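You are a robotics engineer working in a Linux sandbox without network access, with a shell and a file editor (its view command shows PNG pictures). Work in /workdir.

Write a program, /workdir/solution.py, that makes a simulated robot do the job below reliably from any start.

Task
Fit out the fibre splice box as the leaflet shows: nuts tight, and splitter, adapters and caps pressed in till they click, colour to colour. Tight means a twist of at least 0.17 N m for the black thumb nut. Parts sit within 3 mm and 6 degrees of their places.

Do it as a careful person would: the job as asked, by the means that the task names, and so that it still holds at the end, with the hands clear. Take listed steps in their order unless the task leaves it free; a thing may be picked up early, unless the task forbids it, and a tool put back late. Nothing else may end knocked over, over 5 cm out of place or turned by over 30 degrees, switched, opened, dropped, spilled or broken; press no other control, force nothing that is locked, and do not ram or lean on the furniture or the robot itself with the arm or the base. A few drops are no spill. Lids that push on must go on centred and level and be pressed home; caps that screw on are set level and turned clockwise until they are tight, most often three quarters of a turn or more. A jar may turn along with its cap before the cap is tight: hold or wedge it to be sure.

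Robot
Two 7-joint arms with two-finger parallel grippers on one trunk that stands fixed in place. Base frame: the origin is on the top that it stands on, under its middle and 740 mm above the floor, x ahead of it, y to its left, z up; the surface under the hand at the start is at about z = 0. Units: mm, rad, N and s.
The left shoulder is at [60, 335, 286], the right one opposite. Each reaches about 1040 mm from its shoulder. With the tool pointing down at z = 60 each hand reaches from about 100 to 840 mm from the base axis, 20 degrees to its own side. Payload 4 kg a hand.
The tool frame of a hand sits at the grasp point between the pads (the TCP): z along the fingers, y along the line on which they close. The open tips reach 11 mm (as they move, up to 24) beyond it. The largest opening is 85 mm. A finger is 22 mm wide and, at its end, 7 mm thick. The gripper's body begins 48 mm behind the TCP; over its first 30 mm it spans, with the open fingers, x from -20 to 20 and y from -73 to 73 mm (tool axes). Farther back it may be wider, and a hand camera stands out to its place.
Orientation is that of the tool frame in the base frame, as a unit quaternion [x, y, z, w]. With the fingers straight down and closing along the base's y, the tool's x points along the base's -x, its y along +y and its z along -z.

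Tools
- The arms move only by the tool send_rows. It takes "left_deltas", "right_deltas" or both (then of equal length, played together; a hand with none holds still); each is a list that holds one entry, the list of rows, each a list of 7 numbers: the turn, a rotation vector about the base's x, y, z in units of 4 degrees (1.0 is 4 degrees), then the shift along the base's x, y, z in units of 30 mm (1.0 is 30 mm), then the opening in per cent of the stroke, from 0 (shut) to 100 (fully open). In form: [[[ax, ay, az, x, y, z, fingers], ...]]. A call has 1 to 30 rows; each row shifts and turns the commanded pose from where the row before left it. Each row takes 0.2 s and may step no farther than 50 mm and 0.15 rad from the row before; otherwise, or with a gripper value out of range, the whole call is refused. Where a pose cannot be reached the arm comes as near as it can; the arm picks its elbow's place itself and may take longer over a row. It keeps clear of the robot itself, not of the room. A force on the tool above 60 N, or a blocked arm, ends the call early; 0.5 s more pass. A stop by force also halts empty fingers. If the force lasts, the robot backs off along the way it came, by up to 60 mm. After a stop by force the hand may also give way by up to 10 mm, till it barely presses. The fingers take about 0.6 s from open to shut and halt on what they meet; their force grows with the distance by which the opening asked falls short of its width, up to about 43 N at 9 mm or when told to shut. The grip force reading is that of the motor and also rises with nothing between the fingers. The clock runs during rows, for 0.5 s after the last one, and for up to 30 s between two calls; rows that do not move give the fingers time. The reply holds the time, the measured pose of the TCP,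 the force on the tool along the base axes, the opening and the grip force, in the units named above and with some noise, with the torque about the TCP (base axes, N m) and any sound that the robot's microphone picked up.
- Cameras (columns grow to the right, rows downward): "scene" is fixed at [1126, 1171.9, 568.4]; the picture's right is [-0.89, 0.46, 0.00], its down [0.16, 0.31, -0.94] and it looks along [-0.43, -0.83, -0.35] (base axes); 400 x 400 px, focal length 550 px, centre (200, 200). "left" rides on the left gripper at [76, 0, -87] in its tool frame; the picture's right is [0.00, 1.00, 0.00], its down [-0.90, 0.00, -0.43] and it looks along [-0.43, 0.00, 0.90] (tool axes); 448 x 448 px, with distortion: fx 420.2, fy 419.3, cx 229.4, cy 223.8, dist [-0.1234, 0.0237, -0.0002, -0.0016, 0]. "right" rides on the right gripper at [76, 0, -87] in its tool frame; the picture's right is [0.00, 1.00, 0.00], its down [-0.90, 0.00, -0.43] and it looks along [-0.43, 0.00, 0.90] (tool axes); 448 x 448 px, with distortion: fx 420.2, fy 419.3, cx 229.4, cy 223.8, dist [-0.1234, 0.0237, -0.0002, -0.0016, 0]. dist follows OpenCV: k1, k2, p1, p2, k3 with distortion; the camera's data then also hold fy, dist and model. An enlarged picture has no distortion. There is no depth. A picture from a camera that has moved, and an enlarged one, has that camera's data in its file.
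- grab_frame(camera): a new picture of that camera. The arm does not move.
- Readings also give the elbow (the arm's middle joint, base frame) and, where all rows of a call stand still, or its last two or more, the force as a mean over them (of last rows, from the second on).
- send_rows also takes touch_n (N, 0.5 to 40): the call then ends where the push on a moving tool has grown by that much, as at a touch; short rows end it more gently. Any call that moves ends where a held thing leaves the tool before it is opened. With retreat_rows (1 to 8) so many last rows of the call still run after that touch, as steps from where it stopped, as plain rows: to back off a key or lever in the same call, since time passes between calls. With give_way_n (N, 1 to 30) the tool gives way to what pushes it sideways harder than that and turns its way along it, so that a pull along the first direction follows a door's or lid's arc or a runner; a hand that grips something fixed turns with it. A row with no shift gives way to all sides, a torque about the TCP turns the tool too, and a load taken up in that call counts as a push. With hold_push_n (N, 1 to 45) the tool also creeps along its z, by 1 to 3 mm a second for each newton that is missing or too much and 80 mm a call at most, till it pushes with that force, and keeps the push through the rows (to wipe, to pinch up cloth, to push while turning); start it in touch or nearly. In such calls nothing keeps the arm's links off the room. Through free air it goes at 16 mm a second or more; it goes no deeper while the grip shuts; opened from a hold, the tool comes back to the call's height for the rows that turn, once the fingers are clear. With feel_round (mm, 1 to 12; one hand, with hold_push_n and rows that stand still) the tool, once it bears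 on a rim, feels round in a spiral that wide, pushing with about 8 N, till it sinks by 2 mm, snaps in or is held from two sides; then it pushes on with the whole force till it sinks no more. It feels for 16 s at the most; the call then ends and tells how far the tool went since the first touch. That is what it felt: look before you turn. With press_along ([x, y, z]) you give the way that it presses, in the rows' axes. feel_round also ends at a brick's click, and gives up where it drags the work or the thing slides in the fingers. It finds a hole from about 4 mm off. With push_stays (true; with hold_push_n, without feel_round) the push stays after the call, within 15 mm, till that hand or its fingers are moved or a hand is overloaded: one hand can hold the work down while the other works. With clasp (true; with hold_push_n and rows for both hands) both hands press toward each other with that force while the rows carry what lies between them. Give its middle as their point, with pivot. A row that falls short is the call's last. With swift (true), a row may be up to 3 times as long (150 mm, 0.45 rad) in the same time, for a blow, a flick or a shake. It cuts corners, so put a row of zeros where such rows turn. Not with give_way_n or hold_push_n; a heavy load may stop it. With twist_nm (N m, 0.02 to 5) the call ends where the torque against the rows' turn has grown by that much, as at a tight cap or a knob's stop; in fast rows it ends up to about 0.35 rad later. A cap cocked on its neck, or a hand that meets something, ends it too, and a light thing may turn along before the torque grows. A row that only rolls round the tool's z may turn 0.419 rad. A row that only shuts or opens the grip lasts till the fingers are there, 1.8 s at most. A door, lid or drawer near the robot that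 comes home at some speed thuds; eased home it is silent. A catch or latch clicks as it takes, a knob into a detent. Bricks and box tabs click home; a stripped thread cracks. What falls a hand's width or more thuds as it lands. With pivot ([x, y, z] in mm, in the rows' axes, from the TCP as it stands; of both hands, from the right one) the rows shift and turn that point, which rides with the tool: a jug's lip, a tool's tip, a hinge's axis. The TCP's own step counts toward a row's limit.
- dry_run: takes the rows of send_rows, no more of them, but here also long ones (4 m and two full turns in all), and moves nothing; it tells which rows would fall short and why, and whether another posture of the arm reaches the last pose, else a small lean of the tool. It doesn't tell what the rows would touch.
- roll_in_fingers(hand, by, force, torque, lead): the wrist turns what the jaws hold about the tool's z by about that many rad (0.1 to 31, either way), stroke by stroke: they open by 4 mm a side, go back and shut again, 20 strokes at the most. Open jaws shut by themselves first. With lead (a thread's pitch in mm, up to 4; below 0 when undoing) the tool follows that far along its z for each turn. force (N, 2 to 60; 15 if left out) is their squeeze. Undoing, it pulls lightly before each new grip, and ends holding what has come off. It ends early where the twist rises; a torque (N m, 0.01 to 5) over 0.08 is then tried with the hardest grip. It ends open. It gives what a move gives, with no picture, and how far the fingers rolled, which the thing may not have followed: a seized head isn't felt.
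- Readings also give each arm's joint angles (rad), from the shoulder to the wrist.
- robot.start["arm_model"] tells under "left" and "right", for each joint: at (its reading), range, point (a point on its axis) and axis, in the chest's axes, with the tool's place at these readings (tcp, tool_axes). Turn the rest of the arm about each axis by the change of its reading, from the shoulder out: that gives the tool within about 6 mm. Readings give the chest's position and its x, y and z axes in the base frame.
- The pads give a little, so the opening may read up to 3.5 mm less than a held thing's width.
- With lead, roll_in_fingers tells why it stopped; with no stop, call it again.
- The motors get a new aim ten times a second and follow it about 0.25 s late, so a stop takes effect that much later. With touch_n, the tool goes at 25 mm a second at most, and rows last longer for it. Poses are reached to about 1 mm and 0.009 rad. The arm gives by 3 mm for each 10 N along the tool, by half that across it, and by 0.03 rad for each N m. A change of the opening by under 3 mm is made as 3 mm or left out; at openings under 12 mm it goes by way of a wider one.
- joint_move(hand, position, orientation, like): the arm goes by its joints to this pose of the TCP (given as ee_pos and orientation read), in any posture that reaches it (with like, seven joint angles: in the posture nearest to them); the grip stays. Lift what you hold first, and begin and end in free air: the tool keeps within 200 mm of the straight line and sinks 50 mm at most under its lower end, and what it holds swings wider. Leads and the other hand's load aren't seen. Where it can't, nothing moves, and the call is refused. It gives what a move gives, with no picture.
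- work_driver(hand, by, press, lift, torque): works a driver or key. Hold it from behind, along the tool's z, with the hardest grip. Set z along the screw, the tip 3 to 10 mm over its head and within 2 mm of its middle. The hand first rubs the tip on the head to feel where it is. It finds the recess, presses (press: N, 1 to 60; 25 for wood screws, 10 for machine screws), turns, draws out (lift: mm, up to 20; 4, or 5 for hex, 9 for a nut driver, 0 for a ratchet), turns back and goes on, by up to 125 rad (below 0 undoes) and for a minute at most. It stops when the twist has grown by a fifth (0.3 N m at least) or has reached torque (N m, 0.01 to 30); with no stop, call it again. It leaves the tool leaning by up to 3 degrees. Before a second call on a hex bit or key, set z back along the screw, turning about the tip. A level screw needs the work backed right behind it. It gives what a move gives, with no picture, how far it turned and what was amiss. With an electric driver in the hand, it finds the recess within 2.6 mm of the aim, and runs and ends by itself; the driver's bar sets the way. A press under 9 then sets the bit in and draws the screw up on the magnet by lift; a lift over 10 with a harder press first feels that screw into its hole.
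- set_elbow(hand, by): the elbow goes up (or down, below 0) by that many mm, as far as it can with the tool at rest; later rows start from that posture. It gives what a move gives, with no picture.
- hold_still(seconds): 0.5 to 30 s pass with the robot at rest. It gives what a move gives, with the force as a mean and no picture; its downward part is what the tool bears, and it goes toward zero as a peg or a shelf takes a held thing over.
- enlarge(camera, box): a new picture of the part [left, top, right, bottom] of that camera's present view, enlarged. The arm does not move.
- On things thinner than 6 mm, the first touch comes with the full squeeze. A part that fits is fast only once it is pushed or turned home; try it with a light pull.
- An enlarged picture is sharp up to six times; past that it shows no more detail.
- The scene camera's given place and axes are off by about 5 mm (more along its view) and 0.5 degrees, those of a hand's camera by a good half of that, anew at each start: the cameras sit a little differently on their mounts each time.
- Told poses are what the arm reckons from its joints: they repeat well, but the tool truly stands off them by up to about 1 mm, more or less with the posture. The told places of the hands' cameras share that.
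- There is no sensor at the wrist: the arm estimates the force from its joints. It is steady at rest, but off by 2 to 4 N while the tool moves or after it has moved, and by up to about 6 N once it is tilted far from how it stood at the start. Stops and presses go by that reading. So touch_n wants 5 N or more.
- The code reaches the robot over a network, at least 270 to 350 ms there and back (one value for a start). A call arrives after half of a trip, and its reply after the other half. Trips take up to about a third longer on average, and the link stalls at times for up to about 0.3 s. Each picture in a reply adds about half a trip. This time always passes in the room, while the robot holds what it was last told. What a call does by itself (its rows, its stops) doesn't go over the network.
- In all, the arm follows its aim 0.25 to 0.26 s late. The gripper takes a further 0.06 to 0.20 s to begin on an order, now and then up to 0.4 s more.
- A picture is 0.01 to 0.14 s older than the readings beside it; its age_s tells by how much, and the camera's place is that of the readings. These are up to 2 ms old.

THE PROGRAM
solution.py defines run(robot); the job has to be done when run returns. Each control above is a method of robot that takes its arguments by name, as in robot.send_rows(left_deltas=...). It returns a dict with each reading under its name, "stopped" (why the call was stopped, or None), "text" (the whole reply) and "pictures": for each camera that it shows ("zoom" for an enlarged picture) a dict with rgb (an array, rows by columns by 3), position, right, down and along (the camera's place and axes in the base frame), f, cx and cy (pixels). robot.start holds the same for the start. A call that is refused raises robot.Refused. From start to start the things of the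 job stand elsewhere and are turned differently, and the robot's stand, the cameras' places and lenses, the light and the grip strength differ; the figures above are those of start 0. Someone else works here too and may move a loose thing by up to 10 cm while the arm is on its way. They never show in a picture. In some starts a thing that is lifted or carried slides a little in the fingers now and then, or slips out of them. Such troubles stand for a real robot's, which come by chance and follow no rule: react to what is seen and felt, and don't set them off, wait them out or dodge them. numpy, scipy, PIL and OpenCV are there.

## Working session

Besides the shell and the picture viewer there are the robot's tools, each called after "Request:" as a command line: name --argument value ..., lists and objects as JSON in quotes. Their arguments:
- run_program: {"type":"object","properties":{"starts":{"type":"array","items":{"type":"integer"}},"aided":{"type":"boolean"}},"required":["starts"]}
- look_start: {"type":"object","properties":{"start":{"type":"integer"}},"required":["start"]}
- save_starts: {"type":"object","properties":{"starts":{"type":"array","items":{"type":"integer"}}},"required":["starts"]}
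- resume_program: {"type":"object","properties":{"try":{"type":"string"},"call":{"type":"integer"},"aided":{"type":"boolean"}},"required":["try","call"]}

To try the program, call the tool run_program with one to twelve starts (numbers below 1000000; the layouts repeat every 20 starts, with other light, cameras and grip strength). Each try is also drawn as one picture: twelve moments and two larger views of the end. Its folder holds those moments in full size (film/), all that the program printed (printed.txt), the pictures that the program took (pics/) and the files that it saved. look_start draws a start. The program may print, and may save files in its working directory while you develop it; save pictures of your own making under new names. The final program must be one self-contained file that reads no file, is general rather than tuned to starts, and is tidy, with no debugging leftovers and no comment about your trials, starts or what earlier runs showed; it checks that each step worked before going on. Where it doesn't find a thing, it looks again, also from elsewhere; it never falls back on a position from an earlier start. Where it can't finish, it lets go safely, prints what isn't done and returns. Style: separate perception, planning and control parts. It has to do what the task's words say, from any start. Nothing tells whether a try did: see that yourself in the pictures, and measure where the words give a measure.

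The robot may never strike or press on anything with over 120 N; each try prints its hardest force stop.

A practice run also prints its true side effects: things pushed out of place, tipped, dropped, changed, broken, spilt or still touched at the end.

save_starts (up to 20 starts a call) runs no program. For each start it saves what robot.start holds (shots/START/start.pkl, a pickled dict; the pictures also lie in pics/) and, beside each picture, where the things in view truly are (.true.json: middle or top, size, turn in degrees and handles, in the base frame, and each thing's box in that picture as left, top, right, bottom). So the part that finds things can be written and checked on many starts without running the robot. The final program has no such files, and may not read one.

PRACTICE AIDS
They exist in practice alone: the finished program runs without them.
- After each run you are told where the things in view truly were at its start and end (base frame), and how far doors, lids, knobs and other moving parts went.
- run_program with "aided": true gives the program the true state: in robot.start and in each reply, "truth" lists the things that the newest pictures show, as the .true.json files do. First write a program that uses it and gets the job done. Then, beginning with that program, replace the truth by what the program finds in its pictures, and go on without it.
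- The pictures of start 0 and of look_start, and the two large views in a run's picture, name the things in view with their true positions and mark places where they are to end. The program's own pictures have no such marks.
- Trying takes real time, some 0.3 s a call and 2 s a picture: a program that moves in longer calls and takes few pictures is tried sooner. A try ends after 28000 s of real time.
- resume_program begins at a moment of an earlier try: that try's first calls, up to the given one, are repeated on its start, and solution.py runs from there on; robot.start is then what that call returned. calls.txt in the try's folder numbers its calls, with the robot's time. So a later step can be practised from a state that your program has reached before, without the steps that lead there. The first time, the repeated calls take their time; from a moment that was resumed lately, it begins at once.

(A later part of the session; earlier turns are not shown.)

```bash
cd /workdir; ls; wc -l src/*.py dev/*.py; cat dev/build.sh; ls runs | tail -30
```

```text
dev
pics
runs
shots
solution.py
src
start0
    86 src/00_head.py
   219 src/10_shapes.py
   601 src/20_perception.py
   367 src/30_planning.py
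   669 src/40_control.py
     8 dev/a.py
    12 dev/b.py
    37 dev/col.py
    83 dev/debug.py
     4 dev/e.py
     7 dev/ed.py
    42 dev/lib.py
    49 dev/m1.py
    34 dev/m2.py
    54 dev/m3.py
    27 dev/m4.py
    85 dev/meas.py
    38 dev/mini.py
    14 dev/mont.py
     5 dev/show.py
     5 dev/sv.py
    13 dev/t1.py
    12 dev/t10.py
    13 dev/t11.py
    12 dev/t12.py
    11 dev/t13.py
     9 dev/t14.py
    15 dev/t15.py
    31 dev/t2.py
    22 dev/t3.py
    27 dev/t4.py
    15 dev/t5.py
    15 dev/t6.py
    10 dev/t7.py
     7 dev/t8.py
     9 dev/t9.py
    82 dev/tmp_motion.py
    36 dev/x_drop.py
    13 dev/x_pos.py
    20 dev/x_press.py
     8 dev/x_sub.py
  2826 total
#!/bin/bash
cd /workdir
if [ "$1" = final ]; then cat src/*.py > solution.py; else cat src/*.py dev/debug.py $1 > solution.py; fi
python3 -c "import ast;ast.parse(open('solution.py').read())" && wc -l solution.py
020_start53
020_start54
020_start56
020_start57
020_start58
020_start59
021_start61
021_start62
021_start63
021_start65
021_start66
021_start67
021_start71
021_start76
021_start77
021_start79
021_start82
021_start99
023_start13
023_start60
023_start64
023_start68
023_start69
023_start70
023_start72
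023_start74
023_start75
023_start78
023_start82
023_start85
```

```bash
cd /workdir; cat src/00_head.py src/10_shapes.py
```

```text
"""Fits out the fibre splice box as its leaflet shows, with two arms and their hand cameras.

The file has five parts: geometry, shapes, perception, planning and control. `run` is at its end.
Lengths are in mm, and poses are 4 x 4 matrices in the base frame unless a name says otherwise.
"""
import heapq
import itertools
import math
from dataclasses import dataclass, field, replace
from functools import cached_property, lru_cache, partial

import cv2
import numpy as np
from scipy.optimize import least_squares
from scipy.spatial import ConvexHull, cKDTree
from scipy.spatial.transform import Rotation

HANDS = ("left", "right")


# ======================================================================================
# Geometry
# ======================================================================================

def frame(rotation=None, origin=(0, 0, 0)):
    pose = np.eye(4)
    if rotation is not None:
        pose[:3, :3] = rotation
    pose[:3, 3] = origin
    return pose


def shift(x, y, z):
    return frame(origin=(x, y, z))


def turn(axis, degrees):
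    return frame(Rotation.from_euler(axis, degrees, degrees=True).as_matrix())


def twist(vector):
    """The pose for a shift (first three numbers) and a rotation vector (last three)."""
    return frame(cv2.Rodrigues(np.array(vector[3:], float))[0], vector[:3])


def untwist(pose):
    return np.r_[pose[:3, 3], Rotation.from_matrix(pose[:3, :3]).as_rotvec()]


def inverse(pose):
    return frame(pose[:3, :3].T, -pose[:3, :3].T @ pose[:3, 3])


def apply(pose, points):
    return np.asarray(points, float) @ pose[:3, :3].T + pose[:3, 3]


def unit(vectors):
    return vectors / np.maximum(np.linalg.norm(vectors, axis=-1, keepdims=True), 1e-9)


def heading(vector):
    return math.degrees(math.atan2(vector[1], vector[0]))


def angle_between(a, b):
    return math.degrees(math.acos(np.clip(np.dot(unit(np.asarray(a, float)), unit(np.asarray(b, float))), -1, 1)))


def distance(a, b):
    return float(np.linalg.norm(a[:3, 3] - b[:3, 3]))


def raised(pose, height):
    return shift(0, 0, height) @ pose


def at_height(pose, height):
    return raised(pose, height - pose[2, 3])


def fingers_down(x, y, z, yaw):
    """The tool pose with the fingers straight down and the camera looking towards `yaw`."""
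    return shift(x, y, z) @ turn("z", yaw) @ turn("y", 180)



# ======================================================================================
# Shapes: the box, its parts, the fixtures on the table and the gripper
# ======================================================================================

@dataclass(eq=False)
class Solid:
    """A convex piece of a shape."""
    colour: str
    corners: np.ndarray

    @cached_property
    def planes(self):
        return np.unique(ConvexHull(self.corners).equations.round(4), axis=0)

    @cached_property
    def bounds(self):
        return self.corners.min(axis=0), self.corners.max(axis=0)

    def depth(self, points):
        """About how far the points lie outside the piece; below zero they lie inside."""
        return (points @ self.planes[:, :3].T + self.planes[:, 3]).max(axis=1)

    def hides(self, eye, points):
        """Which of the points the piece covers when they are seen from `eye`."""
        normals, offsets = self.planes[:, :3], self.planes[:, 3] + 0.15
        slope = (points - eye) @ normals.T
        slope[np.abs(slope) < 1e-9] = 1e-9
        crossing = -(normals @ eye + offsets) / slope
        enter = np.where(slope < 0, crossing, 0).max(axis=1)
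        leave = np.where(slope > 0, crossing, 1).min(axis=1)
        return enter < leave


@dataclass(eq=False)
class Mark:
    """A line on a face. `contrast` is 1 where its inner side is the brighter, -1 where the darker, else 0."""
    points: np.ndarray
    tangents: np.ndarray
    contrast: int = 0


@dataclass(eq=False)
class Shape:
    name: str
    solids: list
    marks: list = field(default_factory=list)
    traced: bool = True     # whether the outlines of the solids show as edges in a picture
    rests: tuple = ()       # the turns in which it can lie on the table, the usual one first
    round: bool = False     # whether it looks the same however it is turned about its z
    face: tuple = None      # the colour and the points of what tells its top from its underside
    hollow: float = 0       # the radius of a hole in its underside that does not reach its top

    @property
    def kind(self):
        return self.name.split()[-1]

    @cached_property
    def corners(self):
        return np.vstack([solid.corners for solid in self.solids])

    @cached_property
    def radius(self):
        return float(np.linalg.norm(self.corners, axis=1).max())

    @cached_property
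    def skin(self):
        """Points that cover the surface."""
        step, found = np.clip(self.radius / 30, 3, 8), [self.corners]
        for solid in self.solids:
            axes = [np.linspace(a + 0.1, b - 0.1, int((b - a) / step) + 2) for a, b in zip(*solid.bounds)]
            grid = np.stack(np.meshgrid(*axes), axis=-1).reshape(-1, 3)
            depth = solid.depth(grid)
            found.append(grid[(depth < 0) & (depth > -0.7 * step)])
        return np.vstack(found)


@dataclass(eq=False)
class Thing:
    """A shape at a pose."""
    shape: Shape
    pose: np.ndarray

    def at(self, pose):
        return Thing(self.shape, pose)


def lowest(thing):
    return float(apply(thing.pose, thing.shape.corners)[:, 2].min())


def circle(radius, x, y, z, contrast=0, count=32):
    angle = np.arange(count) * 2 * math.pi / count
    cos, sin = np.cos(angle), np.sin(angle)
    return Mark(np.c_[x + radius * cos, y + radius * sin, np.full(count, z)], np.c_[-sin, cos, 0 * cos], contrast)


def rectangle(half_x, half_y, x, y, z, contrast=0, step=5):
    corners = np.array([(x + a * half_x, y + b * half_y, z) for a, b in ((-1, -1), (1, -1), (1, 1), (-1, 1))])
    points, tangents = [], []
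    for start, end in zip(corners, np.roll(corners, -1, axis=0)):
        count = max(3, int(np.linalg.norm(end - start) / step))
        points.append(np.linspace(start, end, count + 2)[1:-1])
        tangents.append(np.tile(unit(end - start), (count, 1)))
    return Mark(np.vstack(points), np.vstack(tangents), contrast)


def cuboid(half_x, half_y, half_z):
    """The long and the short edges of a block about the origin."""
    faces = [rectangle(half_x, half_y, 0, 0, z, step=2) for z in (-half_z, half_z)]
    heights = np.linspace(-half_z, half_z, 9)[1:-1]
    posts = np.array(list(itertools.product(span(half_x), span(half_y), heights)))
    return [*faces, Mark(posts, np.tile((0.0, 0.0, 1.0), (len(posts), 1)))]


def cylinder(colour, radius, low, high, bevel=0.5, at=(0, 0)):
    rims = ((radius - bevel, low), (radius, low + bevel), (radius, high - bevel), (radius - bevel, high))
    return Solid(colour, np.vstack([circle(r, *at, z).points for r, z in rims]))


def block(colour, xs, ys, zs, bevel=0.0):
    corners = np.array(list(itertools.product(xs, ys, zs)), float)
    if not bevel:
        return Solid(colour, corners)
    inward = np.sign(corners.mean(axis=0) - corners) * bevel
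    return Solid(colour, np.vstack([corners + inward * (1 - axis) for axis in np.eye(3)]))


def lattice(half_x, half_y, z):
    return np.array([(x, y, z) for x in range(-half_x, half_x + 1) for y in range(-half_y, half_y + 1)])


def span(half, middle=0.0):
    return middle - half, middle + half


UPRIGHT, UPSIDE_DOWN, ON_SIDE, ON_END = np.eye(4), turn("y", 180), turn("x", 90), turn("y", 90)

# Places in the box, whose origin is the middle of its underside and whose x runs along its length.
PORTS = {"blue": (-72, -64), "green": (-24, -64), "red": (24, -64), "yellow": (72, -64)}
FLOOR = 6
PANEL_TOP = 26
STUDS = ((-64, 52), (64, 52))
STUD_TOP = 69
STACK = (0, 52)
PEG = (-60, -12)
CRADLE = (40, -12)
NOTCHES = ((-128, -20), (128, -20))
HOLES = [circle(4.8, x, 0, 2, count=20) for x, _ in STUDS]


def box_shape():
    solids = [block("grey", span(130), span(95), (0, FLOOR)), block("white", span(94), (-84, -44), (4, PANEL_TOP)),
              block("white", span(34.2, CRADLE[0]), span(11.2, CRADLE[1]), (4, 11)), cylinder("metal", 5, 4, 24, 1.5, PEG)]
    marks = [rectangle(130, 95, 0, 0, 18.8, -1, 8), rectangle(94, 20, 0, -64, PANEL_TOP, 1, 8),
             rectangle(34.15, 11.11, *CRADLE, 11, 1), rectangle(30.28, 7.27, *CRADLE, 11, -1), circle(3.54, *PEG, 24, 1, 12)]
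    for side, stud, notch in zip((-1, 1), STUDS, NOTCHES):
        solids += [block("grey", span(130), span(2, 93 * side), (0, 20), 1.2),
                   block("grey", span(2, notch[0]), (-95, notch[1] - 8), (0, 20), 1.2),
                   block("grey", span(2, notch[0]), (notch[1] + 8, 95), (0, 20), 1.2),
                   block("metal", span(9, stud[0]), span(24, stud[1]), (4, 20)), cylinder("metal", 4, 20, STUD_TOP, 1, stud)]
        marks += [circle(3.03, *stud, STUD_TOP, 1, 12), rectangle(8.64, 23.62, *stud, 20, 1, 7)]
    for colour, port in PORTS.items():
        solids += [cylinder(paint, radius, PANEL_TOP - 1, PANEL_TOP, 0.1, port) for paint, radius in ((colour, 16.4), ("black", 8.4))]
        marks += [circle(16.42, *port, PANEL_TOP), circle(8.43, *port, PANEL_TOP, -1, 16)]
    return Shape("box", solids, marks, traced=False)


def cassette_shape(colour):
    solids = [block(colour, span(75), span(28), (-6, 2))]
    solids += [block(colour, span(75), span(2, y), (-6, 6), 0.5) for y in (-26, 26)]
    loops = [circle(radius, x, 0, 2, contrast) for x in span(37.25) for radius, contrast in ((18.1, 1), (16.8, -1))]
    return Shape(f"{colour} cassette", solids, HOLES + loops, rests=(UPRIGHT, UPSIDE_DOWN), face=("splices", lattice(14, 17, 4)))


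def adapter_shape(colour):
    solids = [cylinder(colour, 12.28, -6, 6, 1), cylinder("metal", 8, -18, -5, 1.5), cylinder("metal", 7, 5, 17, 1)]
    return Shape(f"{colour} adapter", solids, rests=(ON_SIDE, UPRIGHT, UPSIDE_DOWN), round=True)


def cap_shape(colour):
    return Shape(f"{colour} cap", [cylinder(colour, 10.5, -8.5, 8.5, 0.7)], rests=(UPRIGHT, ON_SIDE), round=True, hollow=7.4)


BOX = box_shape()
CASSETTES = {colour: cassette_shape(colour) for colour in ("blue", "orange", "green")}
ADAPTERS = {colour: adapter_shape(colour) for colour in PORTS}
CAPS = {colour: cap_shape(colour) for colour in PORTS}
COVER = Shape("cover", [block("white", span(75), span(28), (-2, 2)), block("white", span(25), span(6), (2, 16), 1)], HOLES, rests=(UPRIGHT,))
NUT = Shape("thumb nut", [cylinder("black", 12, -7, 7, 0.6)], [circle(11.4, 0, 0, 7)], rests=(UPRIGHT, ON_SIDE), round=True)
DRUM = Shape("drum", [cylinder("black", 22, 10, 13, 0.3), cylinder("black", 22, -13, -10, 0.3), cylinder("winding", 20, -10, 10)],
             [circle(5.4, 0, 0, 13, count=20)], rests=(UPRIGHT, ON_SIDE), round=True)
SPLITTER = Shape("splitter", [block("metal", span(30), span(7), span(10), 0.7), block("orange", span(17), span(5.2), (9.8, 10.1))],
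                 cuboid(29.8, 6.8, 9.8), traced=False, rests=(ON_SIDE, UPRIGHT, UPSIDE_DOWN), face=("orange", lattice(15, 4, 10.1)))
GROMMET = Shape("grommet", [block("black", span(2.5, x), span(12), span(13), 1.2) for x in (-5, 5)]
                + [block("black", span(4), span(7.4), (-13, 11), 1)], rests=(UPRIGHT, ON_END, ON_SIDE))
RACK = Shape("rack", [block("white", span(110), span(17), (0, 4))]
             + [cylinder("white", 13, 4, 16, at=(x, 0)) for x in (-90, -30, 30, 90)]
             + [block("metal", span(7.5, x), span(7.5), (0, 6)) for x in (-117.5, 117.5)])
BOARD = Shape("leaflet", [Solid("white", np.array([(x, y, z) for x, z in ((0, 0), (-152, 275), (-200, 0)) for y in span(210)]))])


def finger_reach(gap):
    """How far the finger tips reach beyond the TCP at this opening."""
    return 11 + math.sqrt(56.8 ** 2 - (gap / 2 - 5.4) ** 2) - 43.2


@lru_cache(maxsize=None)
def gripper_shape(gap):
    """The hand in the tool frame at a whole number of mm of opening, with its camera and wrist."""
    tip, half = finger_reach(gap), gap / 2
    solids = [block("black", span(20), span(max(60, half + 31)), (-78, -47)), cylinder("black", 39, -130, -78),
              cylinder("grey", 50, -330, -130), block("black", (-57, -30), span(25), (-124, -74)),
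              block("black", (61, 102), span(15), (-122, -76)), block("black", (30, 82), span(47), (-166, -122))]
    for side in (-1, 1):
        for width, thickness, low, high in ((11, 8, tip - 8, tip), (11, 14, tip - 38, tip - 7), (20, 31, -50, tip - 37)):
            solids.append(block("black", span(width), (side * half, side * (half + thickness)), (low, high)))
    return Shape("gripper", solids)
```

```bash
cd /workdir; sed -n 1,330p src/20_perception.py
```

```text
# ======================================================================================
# Perception
# ======================================================================================

LABELS = ("table", "white", "grey", "black", "blue", "green", "red", "yellow", "orange", "hidden")
TABLE, WHITE, GREY, BLACK, HIDDEN = (LABELS.index(name) for name in ("table", "white", "grey", "black", "hidden"))

# Hues as the logarithms of red over green and blue over green, counted from those of the table.
HUES = {"table": (0, 0), "grey": (-0.02, 0.15), "blue": (-0.45, 0.8), "green": (-0.85, -0.35), "red": (0.95, 0.1),
        "yellow": (0, -0.85), "orange": (0.42, -0.38)}

# How well each label of a pixel agrees with the colour of a solid.
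AGREEMENT = {"white": {"white": 1, "grey": 0.6}, "black": {"black": 1, "grey": 0.5}, "grey": {"grey": 1, "black": 1},
             "metal": {"white": 1, "grey": 1, "black": 0.5, "table": 0.3}, "winding": {"yellow": 1, "orange": 1, "black": 0.8},
             "splices": {"white": 1, "grey": 1, "black": 1, "table": 1},
             "orange": {"orange": 1, "red": 0.7}, "blue": {"blue": 1}, "green": {"green": 1}, "red": {"red": 1}, "yellow": {"yellow": 1}}


def label_weights(colour):
    return np.array([AGREEMENT[colour].get(label, 0) for label in LABELS])


@dataclass(eq=False)
class Camera:
    """What is learnt about a hand's camera while working: its mount, and how the table looks to it."""
    correction: np.ndarray = field(default_factory=lambda: np.eye(4))
    table_hue: tuple = (0, 0)


class View:
    """An undistorted picture, with the camera's pose and the gripper that shows in it."""

    def __init__(self, picture, camera, gripper):
        axes = np.array([picture["right"], picture["down"], picture["along"]]).T
        self.told = frame(Rotation.from_matrix(axes).as_matrix(), picture["position"])
        self.focal, self.centre = picture["f"], np.array([picture["cx"], picture["cy"]]) - 0.5
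        self.rgb = picture["rgb"].astype(np.float32)
        self.size = np.array(self.rgb.shape[1::-1])
        self.camera, self.gripper = camera, gripper

    @property
    def pose(self):
        return self.told @ self.camera.correction

    def project(self, points):
        local = apply(inverse(self.pose), points)
        return local[..., :2] / np.maximum(local[..., 2:], 1) * self.focal + self.centre

    def cast(self, pixels, height):
        """The points at this height that show at the pixels."""
        pose = self.pose
        rays = (pixels - self.centre) / self.focal @ pose[:3, :2].T + pose[:3, 2]
        return pose[:3, 3] + rays * (height - pose[2, 3]) / np.minimum(rays[..., 2:], -0.05)

    def scale(self, point):
        """Pixels for each mm at a point."""
        return self.focal / max(apply(inverse(self.pose), point)[2], 1)

    def within(self, pixels, margin=0):
        return np.all((pixels >= margin) & (pixels <= self.size - 1 - margin), axis=-1)

    def paint(self, canvas, corners, value, origin=(0, 0), zoom=1):
        """Fills the outline of a convex piece on a canvas that starts at the pixel `origin`."""
        pixels = np.clip((self.project(corners) - origin) * zoom, -2e4, 2e4)
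        cv2.fillConvexPoly(canvas, cv2.convexHull((pixels * 16).round().astype(np.int32)), value, shift=4)

    def cover(self, things):
        """The pixels that these things take up."""
        canvas, pose = np.zeros(self.rgb.shape[:2], np.uint8), self.pose
        for thing in things:
            for solid in thing.shape.solids:
                corners = apply(thing.pose, solid.corners)
                if ((corners - pose[:3, 3]) @ pose[:3, 2]).min() > 20:
                    self.paint(canvas, corners, 1)
        return canvas

    def sample(self, image, points, outside=0):
        pixels = self.project(points)
        column, row = np.moveaxis(np.clip(pixels.round(), 0, self.size - 1).astype(int), -1, 0)
        return np.where(self.within(pixels), image[row, column], outside)

    @cached_property
    def tones(self):
        """Brightness and hue of each pixel."""
        red, green, blue = np.moveaxis(np.log(cv2.GaussianBlur(self.rgb, (0, 0), 0.8) + 12), -1, 0)
        return (red + green + blue) / 3, np.dstack([red - green, blue - green])

    @property
    def labels(self):
        return self._labels(tuple(self.camera.table_hue))

    @lru_cache(maxsize=32)
    def _labels(self, table_hue):
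        brightness, hue = self.tones
        gaps = [np.linalg.norm(hue - np.add(table_hue, offset).astype(np.float32), axis=2) for offset in HUES.values()]
        labels = np.array([LABELS.index(name) for name in HUES], np.uint8)[np.argmin(gaps, axis=0)]
        bare = brightness[gaps[0] < 0.05]
        brightness = brightness - (np.median(bare) if bare.size > 2000 else np.percentile(brightness, 90))
        plain = (labels == GREY) | (labels == TABLE)
        labels[(labels == GREY) & (brightness > -0.05)] = WHITE
        labels[plain & (brightness < -0.65)] = BLACK
        labels[self.cover([self.gripper]) > 0] = HIDDEN
        return labels


# ---- Fitting a shape to the edges in pictures ----

def outline(view, thing, others=()):
    """The points, tangents and contrasts of the thing's edges that the view shows."""
    parts = [(apply(thing.pose, mark.points), mark.tangents @ thing.pose[:3, :3].T, np.full(len(mark.points), mark.contrast))
             for mark in thing.shape.marks]
    for solid in thing.shape.solids if thing.shape.traced else ():
        corners = apply(thing.pose, solid.corners)
        pixels = view.project(corners)
        ring = cv2.convexHull(pixels.astype(np.float32), returnPoints=False)[:, 0]
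        lengths = np.linalg.norm(pixels[np.roll(ring, -1)] - pixels[ring], axis=1)
        reached = np.r_[0, np.cumsum(lengths)]
        stops = np.linspace(0, reached[-1], int(np.clip(reached[-1] / 5, 12, 120)), endpoint=False)
        side = np.searchsorted(reached, stops, side="right") - 1
        starts, steps = corners[ring[side]], corners[np.roll(ring, -1)[side]] - corners[ring[side]]
        parts.append((starts + steps * ((stops - reached[side]) / lengths[side])[:, None], unit(steps), np.zeros(len(stops))))
    points, tangents, contrasts = (np.concatenate(column) for column in zip(*parts))
    shown, eye = view.within(view.project(points), 4), view.pose[:3, 3]
    for cover in (thing, view.gripper, *others):
        local = inverse(cover.pose)
        for solid in cover.shape.solids:
            if solid.depth(apply(local, [eye]))[0] > 0:
                shown[shown] = ~solid.hides(apply(local, eye), apply(local, points[shown]))
    return points[shown], tangents[shown], contrasts[shown]


def match_edges(view, thing, others, reach):
    """Looks across the thing's outline for edges, up to `reach` mm away.

    Gives the outline's points, the pixels that each gains for each mm that it moves, and the
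    distance in pixels to its edge, which is NaN where there is none."""
    points, tangents, contrasts = outline(view, thing, others)
    if len(points) < 3:
        return np.zeros((0, 3)), np.zeros((0, 3)), np.zeros(0)
    pixels = view.project(points)
    along = unit(view.project(points + 0.1 * tangents) - pixels)
    across = along[:, ::-1] * (1, -1)
    gains = np.stack([((view.project(points + 0.1 * axis) - pixels) * across).sum(axis=1) / 0.1 for axis in np.eye(3)], axis=1)
    reach = max(2, round(reach * view.scale(points.mean(axis=0))))
    steps = np.arange(-reach - 1.5, reach + 1.6, 0.5)
    profile = 0
    for aside in (-1.5, 0, 1.5):
        grid = ((pixels + aside * along)[:, None] + steps[:, None] * across[:, None]).astype(np.float32)
        profile += cv2.remap(view.rgb, grid, None, cv2.INTER_CUBIC, borderMode=cv2.BORDER_REPLICATE) / 3
    change, steps = profile[:, 4:] - profile[:, :-4], steps[2:-2]
    strength = np.linalg.norm(change, axis=2) * (change.sum(axis=2) * contrasts[:, None] >= 0)
    peaks = (strength[:, 1:-1] >= strength[:, 2:]) & (strength[:, 1:-1] > strength[:, :-2])
    merit = np.sqrt(strength[:, 1:-1]) * peaks * np.exp(-0.5 * (steps[1:-1] / reach) ** 2)
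    best, rows = merit.argmax(axis=1) + 1, np.arange(len(points))
    before, peak, after = (strength[rows, best + k] for k in (-1, 0, 1))
    offsets = steps[best] + np.clip(0.25 * (before - after) / np.minimum(before - 2 * peak + after, -1e-6), -0.5, 0.5)
    return points, gains, np.where((peak > 12) & peaks.any(axis=1), offsets, np.nan)


def slack(shifts, turns):
    """How far a pose may be off along and about three axes, from mm and degrees."""
    return np.r_[shifts, np.radians(turns)]


ON_TABLE = slack((10, 10, 0.3), (0.15, 0.15, 20))
LOOSE = slack((10, 10, 10), (20, 20, 20))


def fit(views, thing, allowed, axes=np.eye(3), others=(), reaches=(3, 2, 1.2, 0.7, 0.4)):
    """Moves the thing on to the edges in the views, as `allowed` along and about the given axes.

    Gives the moved thing and the share of its outline that has an edge under it."""
    pivot, state = frame(axes, thing.pose[:3, 3]), np.zeros(6)
    local, support = inverse(pivot) @ thing.pose, 0.0
    for reach in reaches:
        matches = [match_edges(view, thing, others, reach) for view in views]
        points, gains, offsets = (np.concatenate(column) for column in zip(*matches))
        found = ~np.isnan(offsets)
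        if found.sum() < 8:
            return thing, 0.0
        gains, offsets = gains[found] @ axes, offsets[found]
        levers = np.c_[gains, np.cross((points[found] - thing.pose[:3, 3]) @ axes, gains)]
        scale = np.median(np.linalg.norm(gains, axis=1))
        spread, trust = max(0.4, 0.35 * reach * scale), min(1, 40 / len(offsets))
        step = np.zeros(6)
        for _ in range(6):
            weights = trust / (spread ** 2 + (offsets - levers @ step) ** 2) ** 2 * spread ** 2
            step = np.linalg.solve((levers.T * weights) @ levers + np.diag(allowed ** -2),
                                   (levers.T * weights) @ offsets - state / allowed ** 2)
        state += step
        thing = thing.at(pivot @ twist(state) @ local)
        support = np.sum(np.abs(offsets - levers @ step) < max(0.8, 0.25 * scale)) / len(found)
    return thing, float(support)


def sweep(view, thing, extents, step, axes=np.eye(3), others=(), keep=1):
    """Tries the thing over a grid of moves along and about the axes, and gives those with most edges under them."""
    points, tangents, contrasts = outline(view, thing, others)
    if len(points) < 8:
        return [thing]
    pivot = frame(axes, thing.pose[:3, 3])
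    steps = np.r_[[step] * 3, [step / thing.shape.radius] * 3]
    moves = np.array(list(itertools.product(*[np.arange(-round(a / b), round(a / b) + 1) * b for a, b in zip(extents, steps)])))
    poses = np.array([pivot @ twist(move) @ inverse(pivot) for move in moves])
    some = np.s_[::max(1, len(points) // 200)]
    pixels, ahead = (view.project(np.einsum("kij,nj->kni", poses[:, :3, :3], p[some]) + poses[:, None, :3, 3])
                     for p in (points, points + 0.1 * tangents))
    blur = max(1.0, 0.3 * step * view.scale(points.mean(axis=0)))
    image, across = cv2.GaussianBlur(view.rgb, (0, 0), blur), 1.5 * blur * unit(ahead - pixels)[..., ::-1] * (1, -1)
    outer, inner = (cv2.remap(image, (pixels + side * across).astype(np.float32), None, cv2.INTER_LINEAR,
                              borderMode=cv2.BORDER_REPLICATE) for side in (1, -1))
    strength = np.linalg.norm(outer - inner, axis=2) * ((outer - inner).sum(axis=2) * contrasts[some] >= 0)
    merit, found = np.sqrt(strength).mean(axis=1), []
    for _ in range(keep):
        best = merit.argmax()
        found.append(thing.at(poses[best] @ thing.pose))
        merit[np.abs((moves - moves[best]) / steps).max(axis=1) < 1.5] = 0
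    return found


# ---- Finding the box, and learning the cameras from it ----

def blobs(mask, least):
    """The middle, area and number of each patch in a mask, and the picture of these numbers."""
    count, numbers, stats, middles = cv2.connectedComponentsWithStats(mask.astype(np.uint8))
    return [(middles[k], stats[k, cv2.CC_STAT_AREA], k) for k in range(1, count) if stats[k, cv2.CC_STAT_AREA] >= least], numbers


def find_box(views, contents=()):
    """Finds the box by the coloured rings of its panel, or gives None. `contents` are in the box's frame."""
    best, best_support = None, 0.45
    for view in views:
        rings = []
        for colour, port in PORTS.items():
            for middle, area, _ in blobs(view.labels == LABELS.index(colour), 60)[0]:
                point = view.cast(middle, PANEL_TOP)
                if 350 < area / view.scale(point) ** 2 < 1600:
                    rings.append((np.array(port), point[:2]))
        tried = []
        for (port_a, ring_a), (port_b, ring_b) in itertools.combinations(rings, 2):
            apart = np.linalg.norm(port_b - port_a)
            if apart == 0 or abs(np.linalg.norm(ring_b - ring_a) - apart) > 3 + 0.06 * apart:
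                continue
            yaw = heading(ring_b - ring_a) - heading(port_b - port_a)
            pose = shift(*(ring_a + ring_b) / 2, 0) @ turn("z", yaw) @ shift(*-(port_a + port_b) / 2, 0)
            if any(distance(pose, other) < 4 for other in tried):
                continue
            tried.append(pose)
            others = [item.at(pose @ item.pose) for item in contents]
            box = sweep(view, Thing(BOX, pose), slack((8, 8, 0), (0, 0, 4)), 2, others=others)[0]
            box, support = fit([view], box, slack((10, 10, 5), (0.4, 0.4, 5)), others=others)
            if support > best_support:
                best, best_support = box, support
    return best and best.at(levelled(best.pose))


def levelled(pose):
    return shift(*pose[:2, 3], 0) @ turn("z", heading(pose[:3, 0]))


def table_hue(views):
    """The commonest hue in front of the robot, which is that of the table."""
    points = np.array([(x, y, 0) for x in range(300, 700, 10) for y in range(-400, 400, 10)])
    hues = np.concatenate([np.stack([view.sample(view.tones[1][..., k], points, np.nan) for k in (0, 1)], axis=1) for view in views])
    hues = hues[~np.isnan(hues[:, 0])]
    commonest = hues[cKDTree(hues).query_ball_point(hues, 0.04, return_length=True).argmax()]
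    return tuple(np.median(hues[np.linalg.norm(hues - commonest, axis=1) < 0.1], axis=0))


def learn_mount(camera, views, box):
    """Sets the camera's mount from several views of the box; gives the box, or None."""
    seen = [fit([view], sweep(view, box, slack((18, 18, 8), (0, 0, 0)), 2)[0], slack((10, 10, 10), (1, 1, 2))) for view in views]
    seen = [(view, inverse(thing.pose) @ view.pose) for view, (thing, support) in zip(views, seen) if support > 0.5]
    if len(seen) < 2:
        return None
    wrist = shift(0, 40, 100)

    def box_pose(values):
        return box.pose @ twist([values[6], values[7], 0, 0, 0, values[8]])

    def errors(values):
        gaps = [untwist(inverse(view.told @ twist(values[:6]) @ wrist) @ box_pose(values) @ in_box @ wrist) for view, in_box in seen]
        return np.r_[np.ravel(gaps / slack([0.5] * 3, [0.12] * 3)), values[:6] / slack([4] * 3, [0.3] * 3)]

    values = least_squares(errors, np.zeros(9), x_scale="jac").x
    camera.correction = twist(values[:6])
    return box.at(box_pose(values))


# ---- Finding the fixtures on a map of the table ----

class TableMap:
    """The labels of many views, laid out on the table's plane."""
    STEP = 3
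    XS, YS = np.arange(-51, 950, STEP), np.arange(-700, 700, STEP)

    def __init__(self, views):
        points = np.stack([*np.meshgrid(self.XS, self.YS), np.zeros((len(self.YS), len(self.XS)))], axis=-1)
        labels = np.array([view.sample(view.labels, points, HIDDEN) for view in views])
        seen = np.maximum((labels != HIDDEN).sum(axis=0), 1)
        self.bare = (labels == TABLE).sum(axis=0) / seen >= 0.3
        patches, numbers = blobs(cv2.morphologyEx(self.bare.astype(np.uint8), cv2.MORPH_OPEN, np.ones((3, 3))), 1)
        largest = numbers == max(patches, key=lambda patch: patch[1])[2]
        self.top = cv2.morphologyEx(largest.astype(np.uint8), cv2.MORPH_CLOSE, np.ones((31, 31)))
        self.plain = np.isin(labels, (WHITE, GREY)).sum(axis=0) / seen * ~self.bare

    def cells(self, points):
        column = np.clip((points[..., 0] - self.XS[0]) / self.STEP, 0, len(self.XS) - 1).round().astype(int)
        row = np.clip((points[..., 1] - self.YS[0]) / self.STEP, 0, len(self.YS) - 1).round().astype(int)
        return row, column

    def bears(self, thing):
        """Whether the thing is over the table, with enough bare table around it to be lying there."""
        around = circle(thing.shape.radius + 6, *thing.pose[:3, 3]).points
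        return thing.pose[0, 3] > self.XS[0] and self.top[self.cells(thing.pose[:3, 3])] and self.bare[self.cells(around)].mean() > 0.25

    def without(self, thing, image):
        image = image.astype(np.float32)
        row, column = self.cells(apply(thing.pose, thing.shape.corners))
        cv2.fillConvexPoly(image, cv2.convexHull(np.c_[column, row].astype(np.int32)), 0)
        return image

    def search(self, patches, yaws):
        """The pose at which the patches (image, xs, ys) are best filled, and the least filled one's share."""
        best = (-1, None)
        half = int(max(math.hypot(max(np.abs(xs)), max(np.abs(ys))) for _, xs, ys in patches) / self.STEP) + 1
        grid = np.stack([*np.meshgrid(*[np.arange(-half, half + 1) * self.STEP] * 2), np.zeros((2 * half + 1,) * 2)], axis=-1)
        for yaw in yaws:
            x, y, _ = np.moveaxis(apply(turn("z", -yaw), grid), -1, 0)
```

```bash
cd /workdir; sed -n 331,610p src/20_perception.py
```

```text
            score = 1
            for image, xs, ys in patches:
                kernel = ((x >= xs[0]) & (x <= xs[1]) & (y >= ys[0]) & (y <= ys[1])).astype(np.float32)
                score = score * (0.1 + cv2.filter2D(image, -1, kernel / kernel.sum(), borderType=cv2.BORDER_CONSTANT))
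            row, column = np.unravel_index(score.argmax(), score.shape)
            if score[row, column] > best[0]:
                best = (score[row, column], shift(self.XS[column], self.YS[row], 0) @ turn("z", yaw))
        return best[1], best[0] ** (1 / len(patches)) - 0.1


def find_board(table, box):
    """The leaflet's board: a long plain patch with bare table in front of it and at its ends."""
    plain, bare = table.without(box, table.plain), table.bare.astype(np.float32)
    patches = [(plain, (-25, 0), (-210, -100)), (plain, (-25, 0), (-100, 100)), (plain, (-25, 0), (100, 210)),
               (bare, (0, 12), (-210, 0)), (bare, (0, 12), (0, 210)), (bare, (-10, 10), (212, 232)), (bare, (-10, 10), (-232, -212))]
    pose, share = table.search(patches, np.arange(-90, 90, 3))
    pose, share = table.search(patches, heading(pose[:3, 0]) + np.arange(-2, 2.1, 0.5))
    return Thing(BOARD, pose) if share > 0.45 else None


def find_rack(table, views, box, board):
    plain, bare = table.without(box, table.plain), table.bare.astype(np.float32)
    plain = table.without(board, plain) if board else plain
    patches = [(plain, xs, span(16)) for xs in ((-122, -75), (-75, 75), (75, 122))]
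    patches += [(bare, span(110), (19, 28)), (bare, span(110), (-28, -19))]
    pose, share = table.search(patches, np.arange(0, 180, 3))
    return fit(views, Thing(RACK, pose), ON_TABLE, reaches=(5, 3, 2, 1))[0] if share > 0.5 else None


# ---- Finding the loose parts ----

def likeness(view, thing, patch=None, hidden=None):
    """How well the picture's colours agree with the thing, from 0 to 1.

    Pixels of the mask `patch` that the thing leaves uncovered count against it."""
    pixels = view.project(apply(thing.pose, thing.shape.corners))
    side = 1.5 * np.ptp(pixels, axis=0).max()
    low, zoom = (pixels.min(axis=0) + pixels.max(axis=0) - side) / 2, 96 / side
    columns, rows = (low[:, None] + np.arange(96) / zoom).round().astype(int)
    window = np.ix_(np.clip(rows, 0, view.size[1] - 1), np.clip(columns, 0, view.size[0] - 1))
    labels = view.labels[window]
    shown = (labels != HIDDEN) & (window[0] == rows[:, None]) & (window[1] == columns)
    if hidden is not None:
        shown &= hidden[window] == 0
    canvas, eye = np.zeros(labels.shape, np.uint8), apply(inverse(thing.pose), view.pose[:3, 3])
    solids = sorted(thing.shape.solids, key=lambda solid: -solid.depth(eye[None])[0])
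    for number, solid in enumerate(solids, 1):
        corners = apply(thing.pose, solid.corners)
        if solid.colour == "metal":     # its flanks mirror whatever is around them
            view.paint(canvas, corners, 255, low, zoom)
            corners = corners[corners[:, 2] >= corners[:, 2].max() - 0.15 * np.ptp(corners[:, 2])]
        view.paint(canvas, corners, number, low, zoom)
    shown &= canvas != 255
    canvas[canvas == 255] = 0
    weights = np.array([np.zeros(len(LABELS))] + [label_weights(solid.colour) for solid in solids])
    counted = (canvas > 0) if patch is None else (canvas > 0) | patch[window]
    return float(weights[canvas, labels][shown].sum() / max((counted & shown).sum(), 0.75 * (canvas > 0).sum(), 1))


def resting(shape, rest):
    """The shape's pose when it lies that way on the table, over the origin."""
    return raised(rest, -lowest(Thing(shape, rest)))


def yaws_of(shape, rest, step):
    return (0,) if shape.round and abs(rest[2, 2]) > 0.9 else range(0, 360, step)


def plausibility(thing):
    """One for a part that lies as it usually does, and less for any other."""
    return 1 if thing.shape.rests[0][2, :3] @ thing.pose[2, :3] > 0.7 else 0.88


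def key_mask(view, shape):
    """The pixels whose colour gives the shape away."""
    colour = shape.solids[0].colour
    names = {"metal": ("white", "grey", "orange"), "white": ("white", "grey")}.get(colour, (colour,))
    return np.isin(view.labels, [LABELS.index(name) for name in names])


def find_parts(view, shape, known):
    """Whatever might be this shape in the view, away from the known things, each with its merit."""
    hidden = cv2.dilate(view.cover(known), np.ones((3, 3)))
    patches, numbers = blobs(key_mask(view, shape) & (hidden == 0), 25)
    sides = np.sort(np.ptp(shape.corners if shape.solids[0].colour == "black" else shape.solids[0].corners, axis=0))
    found = []
    for _, _, number in patches:
        patch = numbers == number
        hull = cv2.convexHull(cv2.findNonZero(patch.astype(np.uint8)))[:, 0]
        area = cv2.contourArea(hull) / view.scale(view.cast(hull.mean(axis=0), 10)) ** 2
        if not 0.4 * sides[0] * sides[1] < area < 2 * sides[1] * sides[2]:
            continue
        for rest in shape.rests:
            lying, yaws = resting(shape, rest), yaws_of(shape, rest, 6 if shape.radius > 50 else 15)
            moments = cv2.moments(view.cast(hull, 1.2 * lying[2, 3])[:, :2].astype(np.float32))
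            x, y = moments["m10"] / moments["m00"], moments["m01"] / moments["m00"]
            guesses = [Thing(shape, shift(x, y, 0) @ turn("z", yaw) @ lying) for yaw in yaws]
            guess = max(guesses, key=lambda thing: likeness(view, thing, patch, hidden))
            if likeness(view, guess, patch, hidden) < 0.35:
                continue
            reach = min(8, 0.25 * shape.radius)
            guess = sweep(view, guess, (reach, reach, 0, 0, 0, (len(yaws) > 1) * reach / shape.radius), reach / 4, others=known)[0]
            thing, support = fit([view], guess, ON_TABLE, others=known, reaches=(2, 1.2, 0.7, 0.4))
            found.append((likeness(view, thing, patch, hidden) * (0.6 + 0.4 * support) * plausibility(thing), thing))
    return found


def take_stock(views, table, wanted, known):
    """Finds the wanted shapes lying on the table; a shape that is wanted twice is listed twice."""
    sightings = [(merit, thing, view) for view in views for shape in dict.fromkeys(wanted)
                 for merit, thing in find_parts(view, shape, known) if table.bears(thing)]
    sightings.sort(key=lambda sighting: sighting[0])
    hidden = {view: view.cover([*known, view.gripper]) for view in views}
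    rated = []
    for merit, thing, _ in sightings:
        agreeing = {view: other_merit for other_merit, other, view in sightings
                    if other.shape is thing.shape and distance(other.pose, thing.pose) < 14 and abs(other.pose[2, 3] - thing.pose[2, 3]) < 0.7}
        corners = apply(thing.pose, thing.shape.corners)
        clear = [view for view in views if not view.sample(hidden[view], corners, 1).any()] or list(agreeing)
        rated.append((sum(agreeing.get(view, 0) for view in clear) / (len(clear) + 0.2) + 0.05 * merit, thing, list(agreeing)))
    stock, wanted = [], list(wanted)
    for merit, thing, seen_in in sorted(rated, key=lambda entry: -entry[0]):
        if merit > 0.3 and thing.shape in wanted and all(distance(thing.pose, other.pose) > 15 for other in stock):
            stock.append(fit(seen_in, thing, ON_TABLE, others=known, reaches=(3, 2, 1.5))[0])
            wanted.remove(thing.shape)
    return stock


def top_evidence(view, thing, others):
    """Above zero if the side that is taken for the thing's top looks like it, and below zero if it does not."""
    shape, top = thing.shape, thing.shape.corners[:, 2].max()
    facing = unit(view.pose[:3, 3] - apply(thing.pose, (0, 0, top))) @ thing.pose[:3, 2]
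    labels = np.where(view.cover(others), HIDDEN, view.labels)
    if shape.hollow:
        brightness = np.where(labels == HIDDEN, np.nan, view.tones[0])
        rim, inside = (view.sample(brightness, apply(thing.pose, circle(shape.hollow + k, 0, 0, top).points), np.nan) for k in (1.4, -1.8))
        scores = (0.15 + inside - rim)[~np.isnan(inside - rim)]
    else:
        colour, points = shape.face
        labels = view.sample(labels, apply(thing.pose, points), HIDDEN)
        scores = label_weights(colour)[labels[labels != HIDDEN]] - 0.2
    return facing * scores.mean() if facing > 0.08 and len(scores) > 15 else 0


def face_up(views, thing, others=()):
    """The thing itself, or the thing turned over if the views show its top on the other side."""
    if not (thing.shape.face or thing.shape.hollow):
        return thing
    return max((thing, thing.at(thing.pose @ UPSIDE_DOWN)), key=lambda option: sum(top_evidence(view, option, others) for view in views))


def look_alikes(thing):
    """The thing in its pose, and in those that are easily mistaken for it."""
    moves = {"adapter": [UPSIDE_DOWN], "splitter": [shift(4, 0, 0), shift(-4, 0, 0)]}.get(thing.shape.kind, [])
    return [thing] + [thing.at(thing.pose @ move) for move in moves]


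def recognise(views, expected, known):
    """The part as close views show it, about where it is expected, or None. It may have fallen on to something."""
    shape, place = expected.shape, expected.pose[:3, 3]
    sightings = [pair for view in views for pair in find_parts(view, shape, known)
                 if np.linalg.norm(pair[1].pose[:2, 3] - place[:2]) < 12 + 0.4 * shape.radius]
    best, best_merit = None, 0.45
    for _, sighting in sorted(sightings, key=lambda pair: -pair[0])[:4]:
        for guess in look_alikes(face_up(views, sighting)):
            thing, support = fit(views, guess, slack((10, 10, 0.7), (0.3, 0.3, 20)), others=known, reaches=(2, 1.2, 0.7, 0.4, 0.25))
            merit = np.mean([likeness(view, thing, key_mask(view, shape) & (view.cover(known) == 0)) for view in views])
            merit *= (0.5 + 0.5 * support) * plausibility(thing)
            if merit > best_merit:
                best, best_merit = face_up(views, thing), merit
    return best if best_merit > 0.7 or len(views) < 2 else find_fallen(views, shape, known, place, 20, best)


# ---- Finding a part that has fallen, in whatever pose ----

class Leftover(View):
    """A view in which the known things are blanked out, so that only what lies on them or among them is left."""
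    labels = None

    def __init__(self, view, known):
        labels, (brightness, _) = view.labels.copy(), view.tones
        floor, above = np.zeros(labels.shape, bool), np.zeros(labels.shape, bool)
        for thing in known:
            for solid in thing.shape.solids:
                area = cv2.dilate(view.cover([Thing(Shape("", [solid]), thing.pose)]), np.ones((3, 3))) > 0
                if solid is BOX.solids[0]:
                    floor = area
                else:
                    above |= area
                    labels[area & (label_weights(solid.colour)[view.labels] > 0)] = HIDDEN
        floor &= ~above & np.isin(labels, (TABLE, WHITE, GREY, BLACK))
        if floor.any():
            contrast = brightness[floor] - np.median(brightness[floor])
            labels[floor] = np.select([contrast < -0.22, contrast > 0.3], [BLACK, WHITE], TABLE)
        vars(self).update(vars(view), labels=labels)


def likely_places(views, masks, shape, place, reach):
    """Up to three points about a place at which all the masks show a patch of the shape's size."""
    steps = np.arange(-reach, reach + 1, 4)
    points = np.stack(np.meshgrid(place[0] + steps, place[1] + steps, np.arange(6, 90, 4)), axis=-1).reshape(-1, 3)
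    votes, size = 0, 0.4 * min(shape.radius, 50)
    for view, mask in zip(views, masks):
        middle, surround = (cv2.GaussianBlur(mask.astype(np.float32), (0, 0), k * size * view.scale(place)) for k in (1, 3))
        votes = votes + view.sample(middle - surround, points) / len(views)
    for _ in range(3):
        if votes.max() > 0.06:
            best = points[votes.argmax()]
            votes[np.linalg.norm(points[:, :2] - best[:2], axis=1) < 1.5 * shape.radius] = 0
            yield best


def climb(merit, thing, allowed, count):
    """Betters a thing's pose by ever smaller random steps."""
    best, steps = merit(thing), np.random.default_rng(0).normal(size=(count, 6)) * np.geomspace(1, 0.15, count)[:, None]
    for step in steps * allowed:
        pivot = shift(*thing.pose[:3, 3])
        moved = thing.at(pivot @ twist(step) @ inverse(pivot) @ thing.pose)
        if (value := merit(moved)) > best:
            thing, best = moved, value
    return thing


def find_fallen(views, shape, known, place, reach, rival=None):
    """The part within reach of a place, from views that look at it from different sides, or else the rival guess."""
    views = [Leftover(view, known) for view in views]
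    masks = [key_mask(view, shape) for view in views]

    def agreement(thing):
        return np.mean([likeness(view, thing, mask) for view, mask in zip(views, masks)])

    size, found = 0.2 * min(shape.radius, 40), []
    for point in likely_places(views, masks, shape, place, reach):
        guesses = []
        for rest in shape.rests:
            turned = [Thing(shape, shift(*point) @ turn("z", yaw) @ rest) for yaw in yaws_of(shape, rest, 15)]
            guesses.append(climb(agreement, max(turned, key=agreement), slack([size] * 3, (0, 0, 12)), 100))
        for level in (option for guess in guesses if agreement(guess) > 0.35 for option in look_alikes(face_up(views, guess))):
            leaning = climb(agreement, level, slack([0.6 * size] * 3, [12] * 3), 200)
            found += [(0.04, *fit(views, level, slack([3] * 3, (0.3, 0.3, 20)), others=known)),
                      (0.0, *fit(views, leaning, slack([3] * 3, [10] * 3), others=known))]
    found = [entry for entry in found if lowest(entry[1]) > -3]
    if rival:
        found = [entry for entry in found if has_slid(rival, entry[1], 5)]
        found.append((0.08, *fit(views, rival, slack([0.1] * 3, [0.1] * 3), others=known, reaches=(0.4,))))
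    merits = [bonus + agreement(thing) * (0.5 + 0.5 * support) for bonus, thing, support in found]
    return face_up(views, found[np.argmax(merits)][1]) if found and max(merits) > 0.45 else None


# ---- Checking a part in the fingers or on its seat ----

def fit_held(view, thing, tool):
    """The held part as the hand's own camera shows it, or None. One view cannot tell its depth along the fingers."""
    axes, fits = tool[:3, :3], []
    for aside in (0, 3, -3, 6, -6):
        guess = sweep(view, thing.at(shift(*aside * axes[:, 0]) @ thing.pose), slack((1.5, 2.5, 0), (0, 0, 1.5)), 0.5, axes)[0]
        fits.append(fit([view], guess, slack((1.5, 1, 0.4), (0.4, 2, 1)), axes, reaches=(1, 0.7, 0.4, 0.25)))
    matt = thing.shape.solids[0].colour != "metal"
    found, support = max(fits, key=lambda pair: pair[1] + matt * likeness(view, pair[0]) - 0.03 * distance(pair[0].pose, thing.pose))
    return face_up([view], found) if support > 0.35 else None


def has_slid(before, after, tolerance):
    """Whether a part has moved by more than so many mm, or tipped by twice as many degrees."""
    tilt = angle_between(before.pose[:3, 2], after.pose[:3, 2])
    return distance(before.pose, after.pose) > tolerance or min(tilt, 180 - tilt) > 2 * tolerance


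def is_on_seat(view, seated, others):
    thing, support = fit([view], seated, slack((0.7, 0.7, 1), (0.5, 0.5, 1)), others=others, reaches=(2, 1.2, 0.7, 0.4))
    return support > 0.4 and likeness(view, thing) > 0.62 and distance(thing.pose, seated.pose) < 2.5
```

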